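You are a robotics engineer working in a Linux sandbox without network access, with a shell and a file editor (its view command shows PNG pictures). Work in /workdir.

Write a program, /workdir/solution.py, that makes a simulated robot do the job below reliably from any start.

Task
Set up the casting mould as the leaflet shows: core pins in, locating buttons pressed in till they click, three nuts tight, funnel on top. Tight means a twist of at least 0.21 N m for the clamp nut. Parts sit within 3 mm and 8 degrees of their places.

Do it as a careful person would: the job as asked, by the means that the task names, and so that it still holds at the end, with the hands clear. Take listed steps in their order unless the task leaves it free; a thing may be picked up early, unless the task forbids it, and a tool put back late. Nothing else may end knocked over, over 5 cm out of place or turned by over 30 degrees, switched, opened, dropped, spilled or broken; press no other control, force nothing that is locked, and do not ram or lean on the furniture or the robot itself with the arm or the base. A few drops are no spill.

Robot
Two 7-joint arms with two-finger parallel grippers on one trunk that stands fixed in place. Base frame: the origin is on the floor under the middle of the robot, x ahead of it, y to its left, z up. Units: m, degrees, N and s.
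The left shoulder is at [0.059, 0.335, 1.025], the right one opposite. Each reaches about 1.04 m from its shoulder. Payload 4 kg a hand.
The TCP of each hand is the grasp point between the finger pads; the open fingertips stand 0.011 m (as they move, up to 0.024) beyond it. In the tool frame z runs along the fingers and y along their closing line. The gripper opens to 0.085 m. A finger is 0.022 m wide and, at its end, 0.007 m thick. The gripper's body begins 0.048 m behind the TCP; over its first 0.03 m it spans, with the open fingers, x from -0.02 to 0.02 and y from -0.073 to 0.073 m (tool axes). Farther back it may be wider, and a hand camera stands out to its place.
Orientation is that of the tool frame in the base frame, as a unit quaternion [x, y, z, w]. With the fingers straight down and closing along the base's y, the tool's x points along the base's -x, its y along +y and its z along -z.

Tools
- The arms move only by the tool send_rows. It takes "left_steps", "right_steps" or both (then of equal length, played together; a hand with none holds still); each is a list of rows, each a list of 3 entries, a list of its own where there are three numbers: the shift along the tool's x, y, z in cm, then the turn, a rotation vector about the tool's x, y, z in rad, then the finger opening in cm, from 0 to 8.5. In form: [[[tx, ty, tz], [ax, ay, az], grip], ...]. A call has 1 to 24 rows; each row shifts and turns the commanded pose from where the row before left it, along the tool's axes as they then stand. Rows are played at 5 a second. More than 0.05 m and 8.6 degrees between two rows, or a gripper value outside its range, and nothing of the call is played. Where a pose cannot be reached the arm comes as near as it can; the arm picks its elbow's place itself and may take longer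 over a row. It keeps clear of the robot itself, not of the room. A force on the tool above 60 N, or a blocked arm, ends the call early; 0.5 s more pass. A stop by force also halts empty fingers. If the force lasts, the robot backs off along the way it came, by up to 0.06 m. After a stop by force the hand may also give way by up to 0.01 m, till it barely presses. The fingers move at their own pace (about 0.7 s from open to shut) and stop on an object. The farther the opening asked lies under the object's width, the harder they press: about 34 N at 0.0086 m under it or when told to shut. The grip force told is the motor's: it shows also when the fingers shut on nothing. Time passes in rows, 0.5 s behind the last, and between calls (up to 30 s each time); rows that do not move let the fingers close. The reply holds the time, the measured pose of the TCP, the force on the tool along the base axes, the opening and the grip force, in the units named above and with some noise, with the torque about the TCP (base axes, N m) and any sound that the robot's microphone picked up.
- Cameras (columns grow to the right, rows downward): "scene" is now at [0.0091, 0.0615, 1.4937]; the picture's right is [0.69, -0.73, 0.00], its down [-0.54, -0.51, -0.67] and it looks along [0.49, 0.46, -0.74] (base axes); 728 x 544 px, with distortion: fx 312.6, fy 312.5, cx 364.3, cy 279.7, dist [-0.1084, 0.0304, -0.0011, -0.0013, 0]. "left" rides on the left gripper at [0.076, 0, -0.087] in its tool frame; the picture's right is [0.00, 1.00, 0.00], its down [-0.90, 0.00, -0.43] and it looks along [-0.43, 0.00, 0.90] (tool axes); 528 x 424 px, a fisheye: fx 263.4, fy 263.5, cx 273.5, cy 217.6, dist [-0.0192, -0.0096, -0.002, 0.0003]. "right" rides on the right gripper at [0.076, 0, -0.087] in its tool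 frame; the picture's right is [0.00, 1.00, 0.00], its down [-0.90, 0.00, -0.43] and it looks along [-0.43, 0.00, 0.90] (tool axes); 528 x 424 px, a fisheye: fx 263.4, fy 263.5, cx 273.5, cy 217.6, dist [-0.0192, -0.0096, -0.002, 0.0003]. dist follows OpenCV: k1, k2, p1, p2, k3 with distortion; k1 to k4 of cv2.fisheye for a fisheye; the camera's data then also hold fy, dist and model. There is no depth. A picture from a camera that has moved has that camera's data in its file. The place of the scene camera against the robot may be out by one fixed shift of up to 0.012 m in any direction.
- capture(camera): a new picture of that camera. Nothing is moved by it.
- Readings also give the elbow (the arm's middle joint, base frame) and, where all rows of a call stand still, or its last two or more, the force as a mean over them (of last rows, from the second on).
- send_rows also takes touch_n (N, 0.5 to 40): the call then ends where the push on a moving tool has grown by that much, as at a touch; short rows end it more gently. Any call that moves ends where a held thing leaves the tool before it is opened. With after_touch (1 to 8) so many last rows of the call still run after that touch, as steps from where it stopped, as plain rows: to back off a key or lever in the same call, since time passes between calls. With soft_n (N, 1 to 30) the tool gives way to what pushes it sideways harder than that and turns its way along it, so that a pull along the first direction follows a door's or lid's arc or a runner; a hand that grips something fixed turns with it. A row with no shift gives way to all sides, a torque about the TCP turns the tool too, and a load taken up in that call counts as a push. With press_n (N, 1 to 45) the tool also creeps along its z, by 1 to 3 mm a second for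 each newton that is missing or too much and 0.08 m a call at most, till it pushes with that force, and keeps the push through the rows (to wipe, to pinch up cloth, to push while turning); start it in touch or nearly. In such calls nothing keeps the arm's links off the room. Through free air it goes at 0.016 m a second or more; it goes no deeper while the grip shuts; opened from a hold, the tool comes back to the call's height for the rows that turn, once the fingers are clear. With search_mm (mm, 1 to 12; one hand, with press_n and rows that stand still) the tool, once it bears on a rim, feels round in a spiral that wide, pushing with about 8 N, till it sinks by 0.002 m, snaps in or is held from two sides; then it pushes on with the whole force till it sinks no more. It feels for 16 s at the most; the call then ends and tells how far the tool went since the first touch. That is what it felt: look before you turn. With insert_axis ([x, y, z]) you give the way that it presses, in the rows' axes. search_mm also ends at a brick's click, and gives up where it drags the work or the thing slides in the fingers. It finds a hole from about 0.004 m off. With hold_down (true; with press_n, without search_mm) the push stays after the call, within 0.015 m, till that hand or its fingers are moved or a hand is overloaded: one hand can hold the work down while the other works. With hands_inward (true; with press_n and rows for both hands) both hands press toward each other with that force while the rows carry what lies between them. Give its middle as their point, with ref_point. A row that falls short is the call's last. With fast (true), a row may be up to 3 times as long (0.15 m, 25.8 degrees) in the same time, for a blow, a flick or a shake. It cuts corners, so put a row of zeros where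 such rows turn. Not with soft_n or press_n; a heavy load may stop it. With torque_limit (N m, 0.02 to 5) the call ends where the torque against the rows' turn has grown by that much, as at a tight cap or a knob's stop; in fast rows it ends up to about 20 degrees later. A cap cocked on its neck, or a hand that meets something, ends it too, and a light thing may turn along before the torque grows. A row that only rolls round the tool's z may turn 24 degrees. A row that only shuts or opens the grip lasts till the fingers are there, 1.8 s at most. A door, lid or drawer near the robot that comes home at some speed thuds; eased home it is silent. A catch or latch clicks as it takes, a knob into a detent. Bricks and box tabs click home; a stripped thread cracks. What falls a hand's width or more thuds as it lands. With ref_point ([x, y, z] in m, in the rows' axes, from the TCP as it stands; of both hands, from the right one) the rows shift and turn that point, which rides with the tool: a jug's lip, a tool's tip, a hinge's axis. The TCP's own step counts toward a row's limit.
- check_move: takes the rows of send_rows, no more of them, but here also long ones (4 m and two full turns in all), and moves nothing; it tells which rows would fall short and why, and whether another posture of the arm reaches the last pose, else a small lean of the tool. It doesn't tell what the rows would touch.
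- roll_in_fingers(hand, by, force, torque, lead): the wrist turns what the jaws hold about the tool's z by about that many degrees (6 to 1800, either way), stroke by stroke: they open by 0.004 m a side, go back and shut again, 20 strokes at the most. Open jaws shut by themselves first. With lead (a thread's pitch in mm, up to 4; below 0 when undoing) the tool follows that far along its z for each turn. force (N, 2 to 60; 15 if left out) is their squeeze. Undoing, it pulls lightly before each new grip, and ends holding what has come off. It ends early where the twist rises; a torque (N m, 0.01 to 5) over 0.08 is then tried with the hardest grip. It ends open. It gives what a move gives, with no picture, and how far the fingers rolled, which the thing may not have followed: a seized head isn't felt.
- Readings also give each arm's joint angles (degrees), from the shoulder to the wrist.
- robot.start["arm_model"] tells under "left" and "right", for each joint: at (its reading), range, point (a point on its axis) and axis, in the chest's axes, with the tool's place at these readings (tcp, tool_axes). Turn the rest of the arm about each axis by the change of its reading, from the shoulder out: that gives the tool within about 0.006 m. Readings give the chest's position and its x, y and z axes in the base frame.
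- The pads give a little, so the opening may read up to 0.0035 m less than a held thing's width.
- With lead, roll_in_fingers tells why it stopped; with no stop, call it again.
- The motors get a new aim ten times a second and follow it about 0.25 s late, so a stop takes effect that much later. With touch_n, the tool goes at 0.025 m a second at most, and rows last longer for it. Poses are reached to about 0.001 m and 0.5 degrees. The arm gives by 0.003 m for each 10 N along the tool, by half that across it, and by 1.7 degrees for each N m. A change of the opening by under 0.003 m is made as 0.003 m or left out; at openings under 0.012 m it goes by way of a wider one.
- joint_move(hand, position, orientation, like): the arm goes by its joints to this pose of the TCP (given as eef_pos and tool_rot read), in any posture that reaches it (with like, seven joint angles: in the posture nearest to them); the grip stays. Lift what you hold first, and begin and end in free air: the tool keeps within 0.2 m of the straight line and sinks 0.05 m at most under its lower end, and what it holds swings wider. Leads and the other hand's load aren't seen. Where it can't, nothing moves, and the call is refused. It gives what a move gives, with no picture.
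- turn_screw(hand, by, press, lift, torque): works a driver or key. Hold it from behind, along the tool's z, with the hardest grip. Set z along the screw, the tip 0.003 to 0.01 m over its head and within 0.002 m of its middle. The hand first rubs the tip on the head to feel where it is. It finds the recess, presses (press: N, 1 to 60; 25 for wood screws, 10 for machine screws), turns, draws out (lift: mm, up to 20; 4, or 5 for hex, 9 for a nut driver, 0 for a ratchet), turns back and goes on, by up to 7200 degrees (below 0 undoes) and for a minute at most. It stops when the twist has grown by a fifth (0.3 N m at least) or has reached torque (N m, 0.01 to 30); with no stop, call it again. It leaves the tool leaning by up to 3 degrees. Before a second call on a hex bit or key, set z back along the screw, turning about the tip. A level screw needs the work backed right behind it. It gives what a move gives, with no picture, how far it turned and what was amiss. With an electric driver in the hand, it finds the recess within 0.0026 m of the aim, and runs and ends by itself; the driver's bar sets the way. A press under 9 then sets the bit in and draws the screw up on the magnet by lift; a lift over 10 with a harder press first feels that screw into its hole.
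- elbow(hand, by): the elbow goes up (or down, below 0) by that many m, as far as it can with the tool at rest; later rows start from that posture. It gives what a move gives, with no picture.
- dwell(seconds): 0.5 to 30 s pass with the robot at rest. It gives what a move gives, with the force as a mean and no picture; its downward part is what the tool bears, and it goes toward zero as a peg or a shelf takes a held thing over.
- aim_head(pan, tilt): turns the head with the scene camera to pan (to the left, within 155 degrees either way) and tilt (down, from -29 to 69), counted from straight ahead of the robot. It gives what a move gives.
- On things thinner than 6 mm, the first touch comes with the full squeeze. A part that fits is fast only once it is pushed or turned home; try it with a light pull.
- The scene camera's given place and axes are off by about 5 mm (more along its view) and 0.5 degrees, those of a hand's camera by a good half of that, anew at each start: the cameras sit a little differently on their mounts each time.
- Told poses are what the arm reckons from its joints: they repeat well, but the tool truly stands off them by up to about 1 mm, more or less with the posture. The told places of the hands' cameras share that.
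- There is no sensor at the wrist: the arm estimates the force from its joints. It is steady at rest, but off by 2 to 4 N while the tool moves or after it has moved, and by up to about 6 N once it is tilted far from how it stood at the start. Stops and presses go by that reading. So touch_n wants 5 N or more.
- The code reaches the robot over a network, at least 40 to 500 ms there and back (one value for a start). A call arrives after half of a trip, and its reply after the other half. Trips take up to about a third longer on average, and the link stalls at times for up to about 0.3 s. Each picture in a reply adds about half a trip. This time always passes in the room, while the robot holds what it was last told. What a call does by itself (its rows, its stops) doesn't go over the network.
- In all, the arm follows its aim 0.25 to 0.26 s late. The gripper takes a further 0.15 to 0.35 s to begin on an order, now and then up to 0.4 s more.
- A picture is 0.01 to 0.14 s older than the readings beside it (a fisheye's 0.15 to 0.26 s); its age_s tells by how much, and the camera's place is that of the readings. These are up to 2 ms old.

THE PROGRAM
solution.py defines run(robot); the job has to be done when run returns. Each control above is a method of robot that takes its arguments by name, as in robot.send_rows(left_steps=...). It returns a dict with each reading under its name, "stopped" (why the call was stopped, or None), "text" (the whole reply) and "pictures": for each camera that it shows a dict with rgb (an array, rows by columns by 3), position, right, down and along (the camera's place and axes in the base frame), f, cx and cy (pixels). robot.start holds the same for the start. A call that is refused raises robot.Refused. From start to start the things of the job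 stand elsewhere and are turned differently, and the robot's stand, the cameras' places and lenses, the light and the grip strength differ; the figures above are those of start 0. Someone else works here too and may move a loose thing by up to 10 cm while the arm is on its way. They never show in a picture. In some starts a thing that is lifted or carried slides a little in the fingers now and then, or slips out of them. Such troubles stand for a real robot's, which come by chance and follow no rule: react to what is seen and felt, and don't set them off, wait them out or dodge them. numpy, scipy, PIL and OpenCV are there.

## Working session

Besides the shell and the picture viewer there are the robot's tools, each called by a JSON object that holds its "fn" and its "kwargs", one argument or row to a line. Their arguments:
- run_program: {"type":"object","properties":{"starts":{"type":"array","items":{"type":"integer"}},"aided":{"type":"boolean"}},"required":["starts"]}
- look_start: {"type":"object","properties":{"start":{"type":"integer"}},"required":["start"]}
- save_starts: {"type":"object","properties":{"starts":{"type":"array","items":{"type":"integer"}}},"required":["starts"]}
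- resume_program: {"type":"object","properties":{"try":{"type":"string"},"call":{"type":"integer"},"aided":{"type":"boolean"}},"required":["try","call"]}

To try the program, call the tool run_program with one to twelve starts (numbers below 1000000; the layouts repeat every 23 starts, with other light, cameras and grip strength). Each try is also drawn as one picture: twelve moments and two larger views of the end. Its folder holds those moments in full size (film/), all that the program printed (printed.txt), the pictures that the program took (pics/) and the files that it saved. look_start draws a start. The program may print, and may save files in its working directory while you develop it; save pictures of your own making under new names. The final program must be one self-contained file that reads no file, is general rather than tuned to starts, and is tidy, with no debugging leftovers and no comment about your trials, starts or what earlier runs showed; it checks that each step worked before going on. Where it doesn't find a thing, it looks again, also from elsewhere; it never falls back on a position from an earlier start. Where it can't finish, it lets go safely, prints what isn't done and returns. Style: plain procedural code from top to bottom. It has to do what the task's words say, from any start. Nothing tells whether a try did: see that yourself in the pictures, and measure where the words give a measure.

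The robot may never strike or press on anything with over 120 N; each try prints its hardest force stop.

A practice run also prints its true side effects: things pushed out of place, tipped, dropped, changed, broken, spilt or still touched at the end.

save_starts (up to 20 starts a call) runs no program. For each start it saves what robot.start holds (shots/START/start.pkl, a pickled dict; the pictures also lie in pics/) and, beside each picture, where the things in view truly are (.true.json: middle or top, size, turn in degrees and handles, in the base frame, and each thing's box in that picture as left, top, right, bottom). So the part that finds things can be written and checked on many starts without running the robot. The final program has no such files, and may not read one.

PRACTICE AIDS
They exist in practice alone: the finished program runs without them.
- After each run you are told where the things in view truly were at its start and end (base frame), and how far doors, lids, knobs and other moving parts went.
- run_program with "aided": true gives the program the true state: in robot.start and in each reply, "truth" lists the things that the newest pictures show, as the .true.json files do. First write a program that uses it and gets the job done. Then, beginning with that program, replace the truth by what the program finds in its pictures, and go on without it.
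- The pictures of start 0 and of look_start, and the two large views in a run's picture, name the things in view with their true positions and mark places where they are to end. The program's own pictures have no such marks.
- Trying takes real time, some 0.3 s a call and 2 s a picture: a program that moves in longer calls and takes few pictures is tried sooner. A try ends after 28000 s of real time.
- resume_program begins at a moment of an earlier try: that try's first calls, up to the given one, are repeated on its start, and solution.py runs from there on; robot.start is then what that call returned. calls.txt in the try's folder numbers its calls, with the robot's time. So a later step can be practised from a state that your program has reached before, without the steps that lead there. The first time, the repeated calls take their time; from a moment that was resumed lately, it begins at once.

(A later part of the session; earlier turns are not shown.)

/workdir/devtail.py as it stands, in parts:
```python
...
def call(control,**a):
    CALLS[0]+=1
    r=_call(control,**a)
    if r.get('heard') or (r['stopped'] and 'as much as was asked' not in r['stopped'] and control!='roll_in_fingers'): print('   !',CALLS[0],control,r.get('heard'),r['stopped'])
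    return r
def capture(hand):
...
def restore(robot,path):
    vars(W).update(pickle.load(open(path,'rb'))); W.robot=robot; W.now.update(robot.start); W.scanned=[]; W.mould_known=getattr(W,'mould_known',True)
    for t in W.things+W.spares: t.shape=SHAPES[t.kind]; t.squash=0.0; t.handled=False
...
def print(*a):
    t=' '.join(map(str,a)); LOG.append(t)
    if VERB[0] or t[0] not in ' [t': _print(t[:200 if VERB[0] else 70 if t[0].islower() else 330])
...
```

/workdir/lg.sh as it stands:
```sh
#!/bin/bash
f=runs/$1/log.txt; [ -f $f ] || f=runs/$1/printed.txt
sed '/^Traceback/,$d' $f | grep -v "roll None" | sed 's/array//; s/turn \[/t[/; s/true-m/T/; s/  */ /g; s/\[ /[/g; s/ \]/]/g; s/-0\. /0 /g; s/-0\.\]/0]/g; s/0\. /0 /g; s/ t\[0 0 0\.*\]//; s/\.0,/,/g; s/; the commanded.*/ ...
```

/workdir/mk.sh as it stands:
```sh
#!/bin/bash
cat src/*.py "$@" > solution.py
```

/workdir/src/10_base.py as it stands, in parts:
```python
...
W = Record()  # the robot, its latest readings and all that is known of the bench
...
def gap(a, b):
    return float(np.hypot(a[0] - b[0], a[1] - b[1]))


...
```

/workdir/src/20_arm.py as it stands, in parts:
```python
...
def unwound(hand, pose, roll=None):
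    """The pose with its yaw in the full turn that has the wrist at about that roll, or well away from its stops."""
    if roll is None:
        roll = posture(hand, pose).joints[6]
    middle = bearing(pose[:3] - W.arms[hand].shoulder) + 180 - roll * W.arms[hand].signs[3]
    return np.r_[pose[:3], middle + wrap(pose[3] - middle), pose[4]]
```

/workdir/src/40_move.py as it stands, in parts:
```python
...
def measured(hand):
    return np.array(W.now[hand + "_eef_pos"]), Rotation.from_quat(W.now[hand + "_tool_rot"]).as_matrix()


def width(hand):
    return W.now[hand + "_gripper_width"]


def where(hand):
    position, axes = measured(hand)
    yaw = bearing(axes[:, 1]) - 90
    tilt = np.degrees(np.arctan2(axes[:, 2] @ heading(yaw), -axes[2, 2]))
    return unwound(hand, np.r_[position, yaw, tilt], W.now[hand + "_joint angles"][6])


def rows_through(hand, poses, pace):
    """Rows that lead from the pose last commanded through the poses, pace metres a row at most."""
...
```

{"fn": "run_program", "kwargs": {
  "starts": [50,52,53,56,58,59,62,63,65,66,67,68],
  "aided": true
}}

```text
start 50: the program ran to its end; ended at 1903 s after 840 calls; force stops 0; side effects: none; picture: runs/042_start50/film.png
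truly, at the start (base frame, m): mould table middle [0.619, -0.138, 0.907], turned -135.0 degrees; lower mould half middle [0.668, 0.053, 0.878], turned -115.0 degrees; core pin middle [0.64, -0.27, 0.882], turned -69.0 degrees; core pin middle [0.413, -0.114, 0.882], turned 20.0 degrees; core pin middle [0.428, -0.063, 0.882], turned -179.0 degrees; upper mould half middle [0.801, -0.065, 0.878], turned -150.0 degrees; clamp plate middle [0.855, 0.159, 0.874], turned -104.0 degrees; pouring funnel middle [0.716, -0.355, 0.893], turned 18.0 degrees; locating button middle [0.529, -0.214, 0.877], turned -61.0 degrees; locating button middle [0.458, -0.165, 0.877], turned -154.0 degrees; locating button middle [0.688, -0.267, 0.877], turned -131.0 degrees; clamp nut middle [0.617, -0.312, 0.877], turned -42.0 degrees; clamp nut middle [0.722, -0.205, 0.877], turned -121.0 degrees; clamp nut middle [0.566, -0.25, 0.877], turned 117.0 degrees; fan setting middle [0.305, -0.517, 0.807], turned -135.0 degrees
truly, at the end (base frame, m): mould table middle [0.619, -0.138, 0.907], turned -135.0 degrees; lower mould half middle [0.618, -0.137, 0.892], turned 105.0 degrees; core pin middle [0.653, -0.127, 0.903], turned -59.0 degrees; core pin middle [0.593, -0.111, 0.903], turned 4.0 degrees; core pin middle [0.609, -0.172, 0.903], turned -32.0 degrees; upper mould half middle [0.618, -0.138, 0.908], turned -135.0 degrees; clamp plate middle [0.629, -0.147, 0.92], turned -135.0 degrees; pouring funnel middle [0.619, -0.137, 0.933], turned -72.0 degrees; locating button middle [0.646, -0.165, 0.903], turned -90.0 degrees; locating button middle [0.628, -0.099, 0.903], turned 32.0 degrees; locating button middle [0.581, -0.147, 0.903], turned -60.0 degrees; clamp nut middle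 [0.635, -0.076, 0.931], turned -29.0 degrees; clamp nut middle [0.664, -0.183, 0.931], turned -23.0 degrees; clamp nut middle [0.557, -0.154, 0.931], turned -116.0 degrees; fan setting middle [0.305, -0.517, 0.807], turned -135.0 degrees
truly, parts that move: top drawer slides from 0 (shut) to 445 (open) mm: 0 at the start, 0 to 0 on the way, 0 at the end; second drawer slides from 0 (shut) to 445 (open) mm: 0 at the start, 0 to 0 on the way, 0 at the end
plate 1: the hand is held up beside the plate
The mould is set up.

start 52: the program ran to its end; ended at 2052 s after 865 calls; force stops 0; side effects: none; picture: runs/042_start52/film.png
truly, at the start (base frame, m): mould table middle [0.619, -0.138, 0.907], turned -135.0 degrees; lower mould half middle [0.662, 0.083, 0.878], turned 138.0 degrees; core pin middle [0.471, -0.161, 0.882], turned -35.0 degrees; core pin middle [0.44, -0.142, 0.882], turned -49.0 degrees; core pin middle [0.578, 0.016, 0.882], turned 79.0 degrees; upper mould half middle [0.801, -0.066, 0.878], turned -150.0 degrees; clamp plate middle [0.793, 0.193, 0.874], turned 38.0 degrees; pouring funnel middle [0.639, -0.284, 0.893], turned -143.0 degrees; locating button middle [0.505, -0.214, 0.877], turned -178.0 degrees; locating button middle [0.494, -0.122, 0.877], turned -26.0 degrees; locating button middle [0.625, -0.352, 0.877], turned 124.0 degrees; clamp nut middle [0.694, -0.229, 0.877], turned -131.0 degrees; clamp nut middle [0.746, -0.384, 0.877], turned 4.0 degrees; clamp nut middle [0.696, -0.352, 0.877], turned 37.0 degrees; fan setting middle [0.305, -0.517, 0.807], turned -135.0 degrees
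truly, at the end (base frame, m): mould table middle [0.619, -0.138, 0.907], turned -135.0 degrees; lower mould half middle [0.619, -0.137, 0.892], turned -15.0 degrees; core pin middle [0.593, -0.112, 0.903], turned -139.0 degrees; core pin middle [0.61, -0.172, 0.903], turned 10.0 degrees; core pin middle [0.653, -0.128, 0.903], turned -149.0 degrees; upper mould half middle [0.619, -0.137, 0.908], turned 105.0 degrees; clamp plate middle [0.606, -0.142, 0.92], turned 105.0 degrees; pouring funnel middle [0.619, -0.138, 0.933], turned -53.0 degrees; locating button middle [0.581, -0.147, 0.903], turned -95.0 degrees; locating button middle [0.646, -0.165, 0.903], turned -70.0 degrees; clamp nut middle [0.664, -0.183, 0.931], turned -131.0 degrees; clamp nut middle [0.557, -0.155, 0.931], turned 143.0 degrees; clamp nut middle [0.635, -0.076, 0.931], turned -29.0 degrees; fan setting middle [0.305, -0.517, 0.807], turned -135.0 degrees
truly, parts that move: top drawer slides from 0 (shut) to 445 (open) mm: 0 at the start, 0 to 0 on the way, 0 at the end; second drawer slides from 0 (shut) to 445 (open) mm: 0 at the start, 0 to 0 on the way, 0 at the end
The mould is set up.

start 53: the program ran to its end; ended at 1836 s after 760 calls; force stops 0; side effects: none; picture: runs/042_start53/film.png
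truly, at the start (base frame, m): mould table middle [0.619, -0.138, 0.907], turned -135.0 degrees; lower mould half middle [0.668, 0.053, 0.878], turned -115.0 degrees; core pin middle [0.502, -0.174, 0.882], turned 117.0 degrees; core pin middle [0.437, -0.028, 0.882], turned 125.0 degrees; core pin middle [0.447, -0.172, 0.882], turned 103.0 degrees; upper mould half middle [0.801, -0.065, 0.878], turned -150.0 degrees; clamp plate middle [0.779, 0.183, 0.874], turned -134.0 degrees; pouring funnel middle [0.685, -0.308, 0.893], turned 112.0 degrees; locating button middle [0.606, -0.292, 0.877], turned -104.0 degrees; locating button middle [0.408, -0.099, 0.877], turned -96.0 degrees; locating button middle [0.454, -0.122, 0.877], turned -96.0 degrees; clamp nut middle [0.736, -0.213, 0.877], turned -128.0 degrees; clamp nut middle [0.756, -0.366, 0.877], turned -137.0 degrees; clamp nut middle [0.548, -0.235, 0.877], turned -136.0 degrees
truly, at the end (base frame, m): mould table middle [0.619, -0.138, 0.907], turned -135.0 degrees; lower mould half middle [0.619, -0.138, 0.892], turned 104.0 degrees; core pin middle [0.653, -0.128, 0.903], turned 12.0 degrees; core pin middle [0.594, -0.112, 0.903], turned 49.0 degrees; core pin middle [0.609, -0.172, 0.903], turned 180.0 degrees; upper mould half middle [0.619, -0.138, 0.908], turned 105.0 degrees; clamp plate middle [0.606, -0.141, 0.92], turned 105.0 degrees; pouring funnel middle [0.618, -0.138, 0.933], turned -97.0 degrees; locating button middle [0.581, -0.147, 0.903], turned -18.0 degrees; locating button middle [0.646, -0.165, 0.903], turned -101.0 degrees; clamp nut middle [0.664, -0.183, 0.931], turned 171.0 degrees; clamp nut middle [0.557, -0.154, 0.931], turned -16.0 degrees; clamp nut middle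 [0.635, -0.076, 0.931], turned -146.0 degrees; fan setting middle [0.305, -0.517, 0.807], turned -135.0 degrees
truly, parts that move: top drawer slides from 0 (shut) to 445 (open) mm: 0 at the start, 0 to 0 on the way, 0 at the end; second drawer slides from 0 (shut) to 445 (open) mm: 0 at the start, 0 to 0 on the way, 0 at the end
The mould is set up.

start 56: the program ran to its end; ended at 1938 s after 843 calls; force stops 0; side effects: none; picture: runs/042_start56/film.png
truly, at the start (base frame, m): mould table middle [0.619, -0.138, 0.907], turned -135.0 degrees; lower mould half middle [0.668, 0.053, 0.878], turned -115.0 degrees; core pin middle [0.457, -0.151, 0.882], turned 33.0 degrees; core pin middle [0.472, 0.006, 0.882], turned -36.0 degrees; core pin middle [0.586, -0.286, 0.882], turned 156.0 degrees; upper mould half middle [0.801, -0.066, 0.878], turned -150.0 degrees; clamp plate middle [0.778, 0.174, 0.874], turned -128.0 degrees; pouring funnel middle [0.769, -0.424, 0.893], turned 39.0 degrees; locating button middle [0.516, 0.031, 0.877], turned 112.0 degrees; locating button middle [0.521, -0.209, 0.877], turned 137.0 degrees; locating button middle [0.419, -0.103, 0.877], turned -169.0 degrees; clamp nut middle [0.667, -0.292, 0.877], turned 50.0 degrees; clamp nut middle [0.559, -0.239, 0.877], turned 145.0 degrees; clamp nut middle [0.757, -0.337, 0.877], turned -134.0 degrees
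truly, at the end (base frame, m): mould table middle [0.619, -0.138, 0.907], turned -135.0 degrees; lower mould half middle [0.619, -0.139, 0.892], turned 105.0 degrees; core pin middle [0.653, -0.129, 0.903], turned -94.0 degrees; upper mould half middle [0.619, -0.138, 0.908], turned 105.0 degrees; clamp plate middle [0.623, -0.124, 0.92], turned -15.0 degrees; pouring funnel middle [0.769, -0.424, 0.893], turned 39.0 degrees; clamp nut middle [0.635, -0.076, 0.931], turned -13.0 degrees; clamp nut middle [0.664, -0.183, 0.931], turned 159.0 degrees; clamp nut middle [0.837, -0.364, 0.879], turned -86.0 degrees; leaflet middle [0.955, -0.177, 1.003], turned -135.0 degrees; top drawer middle [0.723, -0.045, 0.738], slid to 0.0 (shut 0.0, open 0.445)
truly, parts that move: top drawer slides from 0 (shut) to 445 (open) mm: 0 at the start, 0 to 0 on the way, 0 at the end; second drawer slides from 0 (shut) to 445 (open) mm: 0 at the start, 0 to 0 on the way, 0 at the end
nut 2: the nut slipped out of the fingers
nut 3: no loose nut was where it had been seen
nut 3: no loose nut was where it had been seen
nut 3: no hand can take the nut
nut 3: no hand can take the nut

start 58: the program ran to its end; ended at 1989 s after 824 calls; force stops 0; side effects: none; picture: runs/042_start58/film.png
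truly, at the start (base frame, m): mould table middle [0.619, -0.138, 0.907], turned -135.0 degrees; lower mould half middle [0.668, 0.053, 0.878], turned -115.0 degrees; core pin middle [0.859, 0.181, 0.882], turned 153.0 degrees; core pin middle [0.467, -0.11, 0.882], turned 69.0 degrees; core pin middle [0.609, -0.301, 0.882], turned 63.0 degrees; upper mould half middle [0.801, -0.066, 0.878], turned -150.0 degrees; clamp plate middle [0.771, 0.165, 0.874], turned -135.0 degrees; pouring funnel middle [0.677, -0.248, 0.893], turned -125.0 degrees; locating button middle [0.419, -0.069, 0.877], turned 112.0 degrees; locating button middle [0.584, -0.261, 0.877], turned 38.0 degrees; locating button middle [0.467, 0.003, 0.877], turned -116.0 degrees; clamp nut middle [0.749, -0.332, 0.877], turned -65.0 degrees; clamp nut middle [0.694, -0.348, 0.877], turned 138.0 degrees; clamp nut middle [0.487, -0.184, 0.877], turned -25.0 degrees
truly, at the end (base frame, m): mould table middle [0.619, -0.138, 0.907], turned -135.0 degrees; lower mould half middle [0.619, -0.138, 0.892], turned 106.0 degrees; core pin middle [0.653, -0.128, 0.903], turned 157.0 degrees; core pin middle [0.609, -0.172, 0.903], turned 10.0 degrees; core pin middle [0.593, -0.112, 0.903], turned -26.0 degrees; upper mould half middle [0.619, -0.138, 0.908], turned 105.0 degrees; clamp plate middle [0.622, -0.125, 0.92], turned -15.0 degrees; pouring funnel middle [0.619, -0.138, 0.933], turned 25.0 degrees; locating button middle [0.581, -0.148, 0.903], turned 124.0 degrees; locating button middle [0.647, -0.165, 0.903], turned -8.0 degrees; clamp nut middle [0.635, -0.076, 0.931], turned -62.0 degrees; clamp nut middle [0.557, -0.155, 0.931], turned -95.0 degrees; clamp nut middle [0.664, -0.183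, 0.931], turned -177.0 degrees; fan setting middle [0.305, -0.517, 0.807], turned -135.0 degrees
truly, parts that move: top drawer slides from 0 (shut) to 445 (open) mm: 0 at the start, 0 to 0 on the way, 0 at the end; second drawer slides from 0 (shut) to 445 (open) mm: 0 at the start, 0 to 0 on the way, 0 at the end
The mould is set up.

start 59: the program ran to its end; ended at 1886 s after 809 calls; force stops 0; side effects: none; picture: runs/042_start59/film.png
truly, at the start (base frame, m): mould table middle [0.612, -0.139, 0.907], turned -134.0 degrees; lower mould half middle [0.668, 0.053, 0.878], turned -115.0 degrees; core pin middle [0.695, -0.252, 0.882], turned 53.0 degrees; core pin middle [0.531, -0.207, 0.882], turned -121.0 degrees; core pin middle [0.476, -0.168, 0.882], turned -78.0 degrees; upper mould half middle [0.801, -0.065, 0.878], turned -150.0 degrees; clamp plate middle [0.777, 0.166, 0.874], turned -124.0 degrees; pouring funnel middle [0.625, -0.294, 0.893], turned -137.0 degrees; locating button middle [0.411, -0.094, 0.877], turned 42.0 degrees; locating button middle [0.471, -0.008, 0.877], turned 95.0 degrees; locating button middle [0.485, -0.216, 0.877], turned -57.0 degrees; clamp nut middle [0.671, -0.385, 0.877], turned -50.0 degrees; clamp nut middle [0.746, -0.206, 0.877], turned 136.0 degrees; clamp nut middle [0.757, -0.42, 0.877], turned 70.0 degrees
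truly, at the end (base frame, m): mould table middle [0.611, -0.139, 0.907], turned -134.0 degrees; lower mould half middle [0.611, -0.14, 0.892], turned 107.0 degrees; core pin middle [0.645, -0.13, 0.903], turned -59.0 degrees; core pin middle [0.585, -0.115, 0.903], turned 53.0 degrees; core pin middle [0.602, -0.175, 0.903], turned 117.0 degrees; upper mould half middle [0.611, -0.14, 0.908], turned 107.0 degrees; clamp plate middle [0.614, -0.126, 0.92], turned -14.0 degrees; pouring funnel middle [0.611, -0.14, 0.933], turned -47.0 degrees; locating button middle [0.639, -0.167, 0.903], turned -56.0 degrees; locating button middle [0.62, -0.102, 0.903], turned 44.0 degrees; locating button middle [0.573, -0.151, 0.903], turned 40.0 degrees; clamp nut middle [0.626, -0.077, 0.931], turned -55.0 degrees; clamp nut middle [0.658, -0.183, 0.931], turned -125.0 degrees; clamp nut middle [0.55, -0.157, 0.931], turned -77.0 degrees; fan setting middle [0.305, -0.517, 0.807], turned -135.0 degrees
truly, parts that move: top drawer slides from 0 (shut) to 445 (open) mm: 0 at the start, 0 to 0 on the way, 0 at the end; second drawer slides from 0 (shut) to 445 (open) mm: 0 at the start, 0 to 0 on the way, 0 at the end
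The mould is set up.

start 62: the program ran to its end; ended at 1929 s after 763 calls; force stops 0; side effects: none; picture: runs/042_start62/film.png
truly, at the start (base frame, m): mould table middle [0.619, -0.138, 0.907], turned -135.0 degrees; lower mould half middle [0.668, 0.053, 0.878], turned -115.0 degrees; core pin middle [0.473, -0.017, 0.882], turned -150.0 degrees; core pin middle [0.492, 0.023, 0.882], turned 58.0 degrees; core pin middle [0.437, -0.038, 0.882], turned 119.0 degrees; upper mould half middle [0.801, -0.066, 0.878], turned -150.0 degrees; clamp plate middle [0.792, 0.199, 0.874], turned -42.0 degrees; pouring funnel middle [0.414, -0.11, 0.893], turned 68.0 degrees; locating button middle [0.461, -0.163, 0.877], turned 41.0 degrees; locating button middle [0.531, -0.228, 0.877], turned 118.0 degrees; locating button middle [0.615, -0.313, 0.877], turned 109.0 degrees; clamp nut middle [0.71, -0.299, 0.877], turned -20.0 degrees; clamp nut middle [0.724, -0.2, 0.877], turned -132.0 degrees; clamp nut middle [0.666, -0.336, 0.877], turned -50.0 degrees; fan setting middle [0.305, -0.517, 0.807], turned -135.0 degrees
truly, at the end (base frame, m): mould table middle [0.619, -0.138, 0.907], turned -135.0 degrees; lower mould half middle [0.619, -0.137, 0.892], turned 105.0 degrees; core pin middle [0.594, -0.112, 0.903], turned -60.0 degrees; core pin middle [0.653, -0.128, 0.903], turned -2.0 degrees; core pin middle [0.61, -0.172, 0.903], turned 119.0 degrees; upper mould half middle [0.618, -0.138, 0.908], turned -135.0 degrees; clamp plate middle [0.606, -0.141, 0.92], turned 105.0 degrees; pouring funnel middle [0.619, -0.138, 0.933], turned 173.0 degrees; locating button middle [0.646, -0.165, 0.903], turned -125.0 degrees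; locating button middle [0.629, -0.1, 0.903], turned 136.0 degrees; locating button middle [0.581, -0.148, 0.903], turned 25.0 degrees; clamp nut middle [0.635, -0.076, 0.931], turned -29.0 degrees; clamp nut middle [0.664, -0.183, 0.931], turned 157.0 degrees; clamp nut middle [0.557, -0.154, 0.931], turned 69.0 degrees; fan setting middle [0.305, -0.517, 0.807], turned -135.0 degrees
truly, parts that move: top drawer slides from 0 (shut) to 445 (open) mm: 0 at the start, 0 to 0 on the way, 0 at the end; second drawer slides from 0 (shut) to 445 (open) mm: 0 at the start, 0 to 0 on the way, 0 at the end
The mould is set up.

start 63: the program ran to its end; ended at 832 s after 515 calls; force stops 0; side effects: none; picture: runs/042_start63/film.png
truly, at the start (base frame, m): mould table middle [0.39, -0.535, 0.907], turned 180.0 degrees; lower mould half middle [0.56, -0.435, 0.878], turned -160.0 degrees; core pin middle [0.26, -0.45, 0.882], turned -154.0 degrees; core pin middle [0.695, -0.48, 0.882], turned 5.0 degrees; core pin middle [0.281, -0.374, 0.882], turned -91.0 degrees; upper mould half middle [0.592, -0.613, 0.878], turned 165.0 degrees; clamp plate middle [0.712, -0.403, 0.874], turned -178.0 degrees; pouring funnel middle [0.253, -0.563, 0.893], turned -156.0 degrees; locating button middle [0.328, -0.331, 0.877], turned 88.0 degrees; locating button middle [0.241, -0.498, 0.877], turned -152.0 degrees; locating button middle [0.28, -0.486, 0.877], turned -91.0 degrees; clamp nut middle [0.279, -0.804, 0.877], turned -141.0 degrees; clamp nut middle [0.332, -0.658, 0.877], turned 18.0 degrees; clamp nut middle [0.344, -0.804, 0.877], turned -76.0 degrees
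truly, at the end (base frame, m): mould table middle [0.39, -0.535, 0.907], turned 180.0 degrees; lower mould half middle [0.39, -0.535, 0.892], turned -60.0 degrees; core pin middle [0.39, -0.499, 0.903], turned 101.0 degrees; core pin middle [0.359, -0.553, 0.903], turned 36.0 degrees; core pin middle [0.421, -0.553, 0.903], turned 119.0 degrees; upper mould half middle [0.592, -0.613, 0.878], turned 165.0 degrees; clamp plate middle [0.712, -0.403, 0.874], turned -178.0 degrees; pouring funnel middle [0.253, -0.563, 0.893], turned -156.0 degrees; locating button middle [0.423, -0.516, 0.903], turned 145.0 degrees; locating button middle [0.255, -0.49, 0.88], turned 28.0 degrees; locating button middle [0.356, -0.516, 0.903], turned -49.0 degrees; clamp nut middle [0.279, -0.804, 0.877], turned -141.0 degrees; clamp nut middle [0.332, -0.658, 0.877], turned 18.0 degrees; clamp nut middle [0.344, -0.804, 0.877], turned -76.0 degrees; leaflet middle [0.6, -0.801, 1.003], turned 180.0 degrees
truly, parts that move: top drawer slides from 0 (shut) to 445 (open) mm: 0 at the start, 0 to 0 on the way, 0 at the end; second drawer slides from 0 (shut) to 445 (open) mm: 0 at the start, 0 to 0 on the way, 0 at the end
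button 2: the button slipped out of the fingers
button 2: the button slipped out of the fingers
button 2: no loose button was where it had been seen
button 3: no loose button was where it had been seen
button 3: no loose button was where it had been seen

start 65: the program ran to its end; ended at 2140 s after 870 calls; force stops 0; side effects: none; picture: runs/042_start65/film.png
truly, at the start (base frame, m): mould table middle [0.615, -0.145, 0.907], turned -134.0 degrees; lower mould half middle [0.668, 0.053, 0.878], turned -115.0 degrees; core pin middle [0.497, -0.222, 0.882], turned -167.0 degrees; core pin middle [0.475, -0.172, 0.882], turned 81.0 degrees; core pin middle [0.455, -0.127, 0.882], turned 9.0 degrees; upper mould half middle [0.801, -0.066, 0.878], turned -150.0 degrees; clamp plate middle [0.758, 0.186, 0.874], turned -131.0 degrees; pouring funnel middle [0.752, -0.371, 0.893], turned 64.0 degrees; locating button middle [0.827, 0.076, 0.877], turned 158.0 degrees; locating button middle [0.421, -0.067, 0.877], turned 125.0 degrees; locating button middle [0.465, -0.005, 0.877], turned 107.0 degrees; clamp nut middle [0.685, -0.253, 0.877], turned -171.0 degrees; clamp nut middle [0.582, -0.306, 0.877], turned 76.0 degrees; clamp nut middle [0.672, -0.321, 0.877], turned 63.0 degrees
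truly, at the end (base frame, m): mould table middle [0.615, -0.145, 0.907], turned -134.0 degrees; lower mould half middle [0.615, -0.144, 0.892], turned 106.0 degrees; core pin middle [0.589, -0.119, 0.903], turned -166.0 degrees; core pin middle [0.649, -0.135, 0.903], turned 81.0 degrees; core pin middle [0.606, -0.179, 0.903], turned -96.0 degrees; upper mould half middle [0.614, -0.144, 0.908], turned 106.0 degrees; clamp plate middle [0.624, -0.154, 0.92], turned -134.0 degrees; pouring funnel middle [0.615, -0.145, 0.933], turned 110.0 degrees; locating button middle [0.624, -0.107, 0.903], turned -146.0 degrees; locating button middle [0.577, -0.155, 0.903], turned -60.0 degrees; clamp nut middle [0.661, -0.19, 0.931], turned 156.0 degrees; clamp nut middle [0.631, -0.083, 0.931], turned 77.0 degrees; clamp nut middle [0.553, -0.162, 0.931], turned 121.0 degrees; fan setting middle [0.305, -0.517, 0.807], turned -135.0 degrees
truly, parts that move: top drawer slides from 0 (shut) to 445 (open) mm: 0 at the start, 0 to 0 on the way, 0 at the end; second drawer slides from 0 (shut) to 445 (open) mm: 0 at the start, 0 to 0 on the way, 0 at the end
The mould is set up.

start 66: the program ran to its end; ended at 1464 s after 666 calls; force stops 0; side effects: mould lock1 on the floor; picture: runs/042_start66/film.png
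truly, at the start (base frame, m): mould table middle [0.619, -0.138, 0.907], turned -135.0 degrees; lower mould half middle [0.668, 0.053, 0.878], turned -115.0 degrees; core pin middle [0.512, 0.019, 0.882], turned -101.0 degrees; core pin middle [0.426, -0.111, 0.882], turned 17.0 degrees; core pin middle [0.46, -0.064, 0.888], turned -135.0 degrees; upper mould half middle [0.801, -0.065, 0.878], turned -150.0 degrees; clamp plate middle [0.787, 0.186, 0.874], turned 133.0 degrees; pouring funnel middle [0.629, -0.307, 0.893], turned -141.0 degrees; locating button middle [0.409, -0.062, 0.877], turned -177.0 degrees; locating button middle [0.47, -0.16, 0.877], turned -15.0 degrees; clamp nut middle [0.737, -0.414, 0.877], turned -45.0 degrees; clamp nut middle [0.721, -0.297, 0.877], turned -71.0 degrees; clamp nut middle [0.691, -0.375, 0.877], turned -136.0 degrees
truly, at the end (base frame, m): mould table middle [0.619, -0.138, 0.907], turned -135.0 degrees; lower mould half middle [0.618, -0.138, 0.892], turned 105.0 degrees; core pin middle [0.593, -0.114, 0.903], turned -10.0 degrees; core pin middle [0.653, -0.129, 0.903], turned -133.0 degrees; core pin middle [0.609, -0.173, 0.903], turned -135.0 degrees; upper mould half middle [0.801, -0.065, 0.878], turned -150.0 degrees; clamp plate middle [0.787, 0.186, 0.874], turned 133.0 degrees; pouring funnel middle [0.629, -0.307, 0.893], turned -141.0 degrees; locating button middle [0.646, -0.166, 0.903], turned 116.0 degrees; locating button middle [0.628, -0.101, 0.903], turned -62.0 degrees; clamp nut middle [0.737, -0.414, 0.877], turned -45.0 degrees; clamp nut middle [0.721, -0.297, 0.877], turned -71.0 degrees; clamp nut middle [0.691, -0.375, 0.877], turned -136.0 degrees; leaflet middle [0.955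, -0.177, 1.003], turned -135.0 degrees; top drawer middle [0.723, -0.044, 0.738], slid to 0.0 (shut 0.0, open 0.445); fan setting middle [0.305, -0.517, 0.807], turned -135.0 degrees
truly, parts that move: top drawer slides from 0 (shut) to 445 (open) mm: 0 at the start, 0 to 0 on the way, 0 at the end; second drawer slides from 0 (shut) to 445 (open) mm: 0 at the start, 0 to 0 on the way, 0 at the end
button 1: the button slipped out of the fingers
button 3: no loose button was where it had been seen
button 3: no loose button was where it had been seen
button 3: no loose button was where it had been seen
button 3: no loose button was where it had been seen

start 67: the program ran to its end; ended at 2247 s after 828 calls; force stops 0; side effects: none; picture: runs/042_start67/film.png
truly, at the start (base frame, m): mould table middle [0.619, -0.138, 0.907], turned -135.0 degrees; lower mould half middle [0.668, 0.053, 0.878], turned -115.0 degrees; core pin middle [0.475, -0.152, 0.882], turned -48.0 degrees; core pin middle [0.394, -0.088, 0.882], turned 78.0 degrees; core pin middle [0.54, -0.232, 0.882], turned -158.0 degrees; upper mould half middle [0.801, -0.066, 0.878], turned -150.0 degrees; clamp plate middle [0.8, 0.18, 0.874], turned -136.0 degrees; pouring funnel middle [0.632, -0.308, 0.893], turned -135.0 degrees; locating button middle [0.521, -0.201, 0.877], turned 79.0 degrees; locating button middle [0.743, -0.201, 0.877], turned -47.0 degrees; locating button middle [0.563, -0.265, 0.877], turned -149.0 degrees; clamp nut middle [0.702, -0.233, 0.877], turned -145.0 degrees; clamp nut middle [0.72, -0.299, 0.877], turned 11.0 degrees; clamp nut middle [0.778, -0.359, 0.877], turned -3.0 degrees; fan setting middle [0.305, -0.517, 0.807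], turned -135.0 degrees
truly, at the end (base frame, m): mould table middle [0.619, -0.138, 0.907], turned -135.0 degrees; lower mould half middle [0.619, -0.137, 0.892], turned 105.0 degrees; core pin middle [0.654, -0.128, 0.903], turned -60.0 degrees; core pin middle [0.61, -0.172, 0.903], turned -11.0 degrees; core pin middle [0.593, -0.112, 0.903], turned 141.0 degrees; upper mould half middle [0.619, -0.138, 0.908], turned -135.0 degrees; clamp plate middle [0.606, -0.141, 0.92], turned 105.0 degrees; pouring funnel middle [0.618, -0.137, 0.933], turned -105.0 degrees; locating button middle [0.646, -0.165, 0.903], turned -93.0 degrees; clamp nut middle [0.635, -0.076, 0.931], turned -22.0 degrees; clamp nut middle [0.664, -0.183, 0.931], turned -145.0 degrees; clamp nut middle [0.557, -0.154, 0.931], turned -14.0 degrees; fan setting middle [0.305, -0.517, 0.807], turned -135.0 degrees
truly, parts that move: top drawer slides from 0 (shut) to 445 (open) mm: 0 at the start, 0 to 0 on the way, 0 at the end; second drawer slides from 0 (shut) to 445 (open) mm: 0 at the start, 0 to 0 on the way, 0 at the end
button 3: no loose button was where it had been seen
The mould is set up.

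start 68: the program ran to its end; ended at 1901 s after 762 calls; force stops 0; side effects: none; picture: runs/042_start68/film.png
truly, at the start (base frame, m): mould table middle [0.535, 0.39, 0.907], turned -90.0 degrees; lower mould half middle [0.435, 0.56, 0.878], turned -70.0 degrees; core pin middle [0.343, 0.421, 0.882], turned -126.0 degrees; core pin middle [0.516, 0.279, 0.882], turned 46.0 degrees; core pin middle [0.388, 0.25, 0.882], turned 68.0 degrees; upper mould half middle [0.613, 0.57, 0.878], turned -105.0 degrees; clamp plate middle [0.433, 0.73, 0.874], turned -87.0 degrees; pouring funnel middle [0.653, 0.341, 0.893], turned -84.0 degrees; locating button middle [0.346, 0.723, 0.877], turned -92.0 degrees; locating button middle [0.428, 0.288, 0.877], turned -37.0 degrees; locating button middle [0.619, 0.255, 0.877], turned 167.0 degrees; clamp nut middle [0.73, 0.304, 0.877], turned 48.0 degrees; clamp nut middle [0.818, 0.334, 0.877], turned -10.0 degrees; clamp nut middle [0.801, 0.248, 0.877], turned -68.0 degrees; fan setting middle [0.581, -0.1, 0.807], turned -90.0 degrees; leaflet middle [0.801, 0.6, 1.003], turned -90.0 degrees
truly, at the end (base frame, m): mould table middle [0.535, 0.39, 0.907], turned -90.0 degrees; lower mould half middle [0.534, 0.39, 0.892], turned -90.0 degrees; core pin middle [0.499, 0.39, 0.903], turned 31.0 degrees; core pin middle [0.552, 0.421, 0.903], turned 161.0 degrees; upper mould half middle [0.535, 0.39, 0.908], turned 150.0 degrees; clamp plate middle [0.549, 0.39, 0.92], turned -90.0 degrees; pouring funnel middle [0.535, 0.389, 0.933], turned 66.0 degrees; clamp nut middle [0.599, 0.39, 0.931], turned 60.0 degrees; clamp nut middle [0.503, 0.335, 0.931], turned -29.0 degrees;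 clamp nut middle [0.503, 0.445, 0.931], turned 5.0 degrees
truly, parts that move: top drawer slides from 0 (shut) to 445 (open) mm: 0 at the start, 0 to 0 on the way, 0 at the end; second drawer slides from 0 (shut) to 445 (open) mm: 0 at the start, 0 to 0 on the way, 0 at the end
button 1: the button is no longer where it was
The mould is set up.
```

```bash
cd /workdir && for s in 56 63 66; do echo == $s; ./lg.sh 042_start$s | grep -v elbow | grep -B7 -A5 "slipped" | cut -c1-170; done
```

```text
== 56
 p89 roll tight
[saved nut1 at t=1390.70]
 p90 plan nut 0.69 [756.1 -336.8 876.9] ('seat', 'right', [45, 10, 0, 0.0], 75, '0.3') T [0.9 -0.2 0.1] yaw -134.0 t=1396
 p91 hover nut 0.64 [0 0.6 0.] T [0.9 -0.8 0.1] yaw -134.0 
 p91 hand nut 0.64 [-0.3 0.3 0.] T [1.2 -1.1 0.1] yaw -134.0 w30.0
 p91 way r 754 -337 917 y45 t10 > 714 -337 987 y45 t10 > 634 -79 986 y75 t10 t=1416.1
 ! 656 None stopped in row 5 (right hand): the held thing left the tool
nut 2: the nut slipped out of the fingers
 p92 sits nut 0.00 [1. 0.5 17.] T [27.8 -107. -16.9] yaw 158.0 
 p93 sits nut 0.00 [-0.5 1. 19.] T [29.3 -107.5 -18.9] yaw 158.0 
 p96 plan nut 0.71 [682.1 -385.4 876.9] ('seat', 'right', [105, 0, 0, 0.0], 75, '0.0') T [-0.1 -0.6 0.1] yaw 36.0 t=1444
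 p97 hover nut 0.62 [-0.2 -0.3 0.] T [0.1 -0.3 0.1] yaw 36.0 
 p97 hand nut 0.62 [0.5 0.1 0] T [-0.4 -0.4 0.1] yaw 36.0 w27.6
== 63
 p45 sits button 0.46 [0 0 -1.] T [0.3 -0.5 1.2] yaw 145.0 
[saved button1 at t=452.00]
 p47 plan button 0.51 [279.8 -486.3 876.5] L-90 ('lay', 'right', [0, 0, 0, 0.0], 280, '0.5') T [0.2 0.3 0.5] yaw -91.0 tilt 90 t=461
 p48 hover button 0.51 [0 0 0.] T [0.2 0.3 0.5] yaw -91.0 tilt 90 
 p48 hand button 0.51 [0.7 0 0] T [-0.5 0.3 0.5] yaw -91.0 tilt 90 w13.2
 p48 way r 281 -484 917 y271 t-0 > 288 -395 945 y280 t0 > 500 -455 915 y280 t0 t=483.5
 ! 299 None stopped in row 5 (right hand): the held thing left the tool
button 2: the button slipped out of the fingers
 p52 plan button 0.53 [240.2 -499.6 876.5] L-149 ('stand', 'right', [0, 24, 1, 0.0], 60, '0.7') T [0.8 1.6 0.5] yaw -152.0 tilt 90 t=507
 p53 hover button 0.53 [0 0 0.] T [0.8 1.6 0.5] yaw -152.0 tilt 90 
 p53 felt -1.1
 p53 hand button 0.53 [0.1 -0.2 0.] T [0.7 1.9 0.5] yaw -152.0 tilt 90 w13.2
 ! 321 None stopped in row 4 (right hand): the held thing left the tool
button 2: the button slipped out of the fingers
button 2: no loose button was where it had been seen
 p66 plan button 0.47 [681.3 -413.9 876.5] L-51 ('lay', 'right', [255, 0, 0, 0.006], 200, '2.3') T [-0.3 -0.1 0.5] yaw -135.0 tilt 90 t=610
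 p67 hover button 0.47 [0 0 0.] T [-0.3 -0.1 0.5] yaw -135.0 tilt 90 
 p67 trim [0.8 -0.1 2.2] [0.2 0.8 -0.3]
 p67 hand button 0.47 [-0.6 1.4 0.] T [0.3 -1.4 0.5] yaw -135.0 tilt 90 w20.8
== 66
 p41 sits pin 0.57 [0 0 1.] T [-1.2 0.9 -1.3] yaw -135.0 
[saved button0 at t=538.50]
 p43 plan button 0.40 [409.6 -62.1 876.8] L-180 ('stand', 'left', [0, 24, 1, 0.0], 200, '0.9') T [-0.6 0.1 0.2] yaw -177.0 tilt 90 t=550
 p44 hover button 0.40 [0 0 0.] T [-0.6 0.1 0.2] yaw -177.0 tilt 90 
 p44 hand button 0.40 [0 -0.6 0.] T [-0.6 0.7 0.2] yaw -177.0 tilt 90 w13.1
 p44 way l 421 -63 918 y180 t24 > 398 -128 912 y200 t-66 t=583.6
 ! 265 thud stopped in row 2 (left hand): the held thing left the tool
button 1: the button slipped out of the fingers
 p48 plan button 0.50 [897.5 110.7 876.8] L36 ('lay', 'left', [165, -45, 0, 0.0], 120, '2.5') T [-0.5 -0.7 0.2] yaw 36.0 tilt 90 t=626
 p49 hover button 0.50 [0 0 0.] T [-0.5 -0.7 0.2] yaw 36.0 tilt 90 
 p49 hand button 0.50 [0.3 -0.8 0.] T [-0.7 0.1 0.2] yaw 36.0 tilt 90 w13.1
 p49 way l 888 106 916 y201 t-45 > 694 -41 1036 y120 t-45 > 608 9 916 y120 t-45 t=654.5
 p51 plan button 0.47 [613. -0.4 876.8] L-59 ('stand', 'left', [0, 24, 1, 0.0], 220, '1.1') T [0 0.4 -0.8] yaw 30.0 tilt 90 t=703
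```

```bash
cd /workdir && sed -n 258,268p runs/042_start66/calls.txt; cat > e23.py <<'E'

def watch(name,near,n=6):
    for _ in range(n):
        o=W.robot.capture(camera='scene')
        T=[x for x in o['truth'] if x['name']==name]
        x=T and min(T,key=lambda x:gap(x['centre'],near))
        print('W t=%s'%o.get('time'),x and (x['centre'],x['yaw'],x['tilt']),o.get('heard'))
def run(robot):
    restore(robot,'/workdir/runs/042_start66/state_button0.pkl'); hand='left'
    a=W.arms[hand]; a.command=measured(hand); a.opening=GRIP
    print('W',where(hand)*[1e3,1e3,1e3,1,1],width(hand),W.now['time'])
    watch('locating button',where(hand),1)
    goal=unwound(hand,np.array([.398,-.128,.912,200,-66])); here=where(hand)
    for s in np.linspace(0,1,13)[1:]:
        r=call('send_rows',left_steps=rows_through(hand,[here+s*(goal-here)],0.04)[:1]); a.command=measured(hand)
        print('W',r['stopped'],width(hand),r[hand+'_grip_force'],r['time'])
        watch('locating button',where(hand),1)
        if r['stopped']: break
    watch('locating button',where(hand),3)
GRIP=0
E
./mk.sh devtail.py e23.py
```

```text
258 573.2 s send_rows
259 574.6 s send_rows
260 576.1 s send_rows
261 577.6 s send_rows
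262 579.0 s send_rows
263 580.5 s send_rows
264 582.0 s send_rows
265 583.6 s send_rows
266 585.5 s send_rows
267 587.9 s send_rows
268 589.4 s send_rows
```

{"fn": "resume_program", "kwargs": {
  "try": "042_start66",
  "call": 264,
  "aided": true
}}

```text
start 66: the program ran to its end; ended at 591 s after 12 calls; force stops 0; side effects: mould lock1 is still touched; picture: runs/043_start66/film.png
truly, at the start (base frame, m): mould table middle [0.619, -0.138, 0.907], turned -135.0 degrees; lower mould half middle [0.668, 0.053, 0.878], turned -115.0 degrees; core pin middle [0.512, 0.019, 0.882], turned -101.0 degrees; core pin middle [0.426, -0.111, 0.882], turned 17.0 degrees; core pin middle [0.46, -0.064, 0.888], turned -135.0 degrees; upper mould half middle [0.801, -0.065, 0.878], turned -150.0 degrees; clamp plate middle [0.787, 0.186, 0.874], turned 133.0 degrees; pouring funnel middle [0.629, -0.307, 0.893], turned -141.0 degrees; locating button middle [0.409, -0.062, 0.877], turned -177.0 degrees; locating button middle [0.47, -0.16, 0.877], turned -15.0 degrees; clamp nut middle [0.737, -0.414, 0.877], turned -45.0 degrees; clamp nut middle [0.721, -0.297, 0.877], turned -71.0 degrees; clamp nut middle [0.691, -0.375, 0.877], turned -136.0 degrees
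truly, at the end (base frame, m): mould table middle [0.619, -0.138, 0.907], turned -135.0 degrees; lower mould half middle [0.618, -0.138, 0.892], turned 105.0 degrees; core pin middle [0.593, -0.114, 0.903], turned -11.0 degrees; core pin middle [0.653, -0.129, 0.903], turned -133.0 degrees; core pin middle [0.608, -0.173, 0.903], turned -135.0 degrees; upper mould half middle [0.801, -0.065, 0.878], turned -150.0 degrees; clamp plate middle [0.787, 0.186, 0.874], turned 133.0 degrees; pouring funnel middle [0.629, -0.307, 0.893], turned -141.0 degrees; locating button middle [0.414, -0.084, 0.876], turned -83.0 degrees; locating button middle [0.47, -0.16, 0.877], turned -15.0 degrees; clamp nut middle [0.737, -0.414, 0.877], turned -45.0 degrees; clamp nut middle [0.721, -0.297, 0.877], turned -71.0 degrees; clamp nut middle [0.691, -0.375, 0.877], turned -136.0 degrees; top drawer middle [0.723, -0.044, 0.738], slid to 0.0 (shut 0.0, open 0.445); fan setting middle [0.305, -0.517, 0.807], turned -135.0 degrees; second drawer middle [0.723, -0.044, 0.592], slid to 0.0 (shut 0.0, open 0.445)
truly, parts that move: top drawer slides from 0 (shut) to 445 (open) mm: 0 at the start, 0 to 0 on the way, 0 at the end; second drawer slides from 0 (shut) to 445 (open) mm: 0 at the start, 0 to 0 on the way, 0 at the end
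W [421.1 -62.4 898.  180.5  24. ] 0.0131 582.0
W t=None ([0.409, -0.062, 0.877], 96.0, 90) None
W None 0.0124 44.5 583.6
W t=None ([0.41, -0.068, 0.877], 178.0, 87) None
W None 0.0124 44.5 585.2
W t=None ([0.411, -0.072, 0.877], -167.0, 86) None
W None 0.0115 44.9 586.7
W t=None ([0.412, -0.078, 0.877], -156.0, 85) None
W stopped in row 1 (left hand): the held thing left the tool; the commanded pose is now the measured one 0.0 36.2 588.9
W t=None ([0.414, -0.084, 0.876], -84.0, 90) None
W t=None ([0.414, -0.084, 0.876], -84.0, 90) None
W t=None ([0.414, -0.084, 0.876], -84.0, 90) None
W t=None ([0.414, -0.084, 0.876], -84.0, 90) None
```

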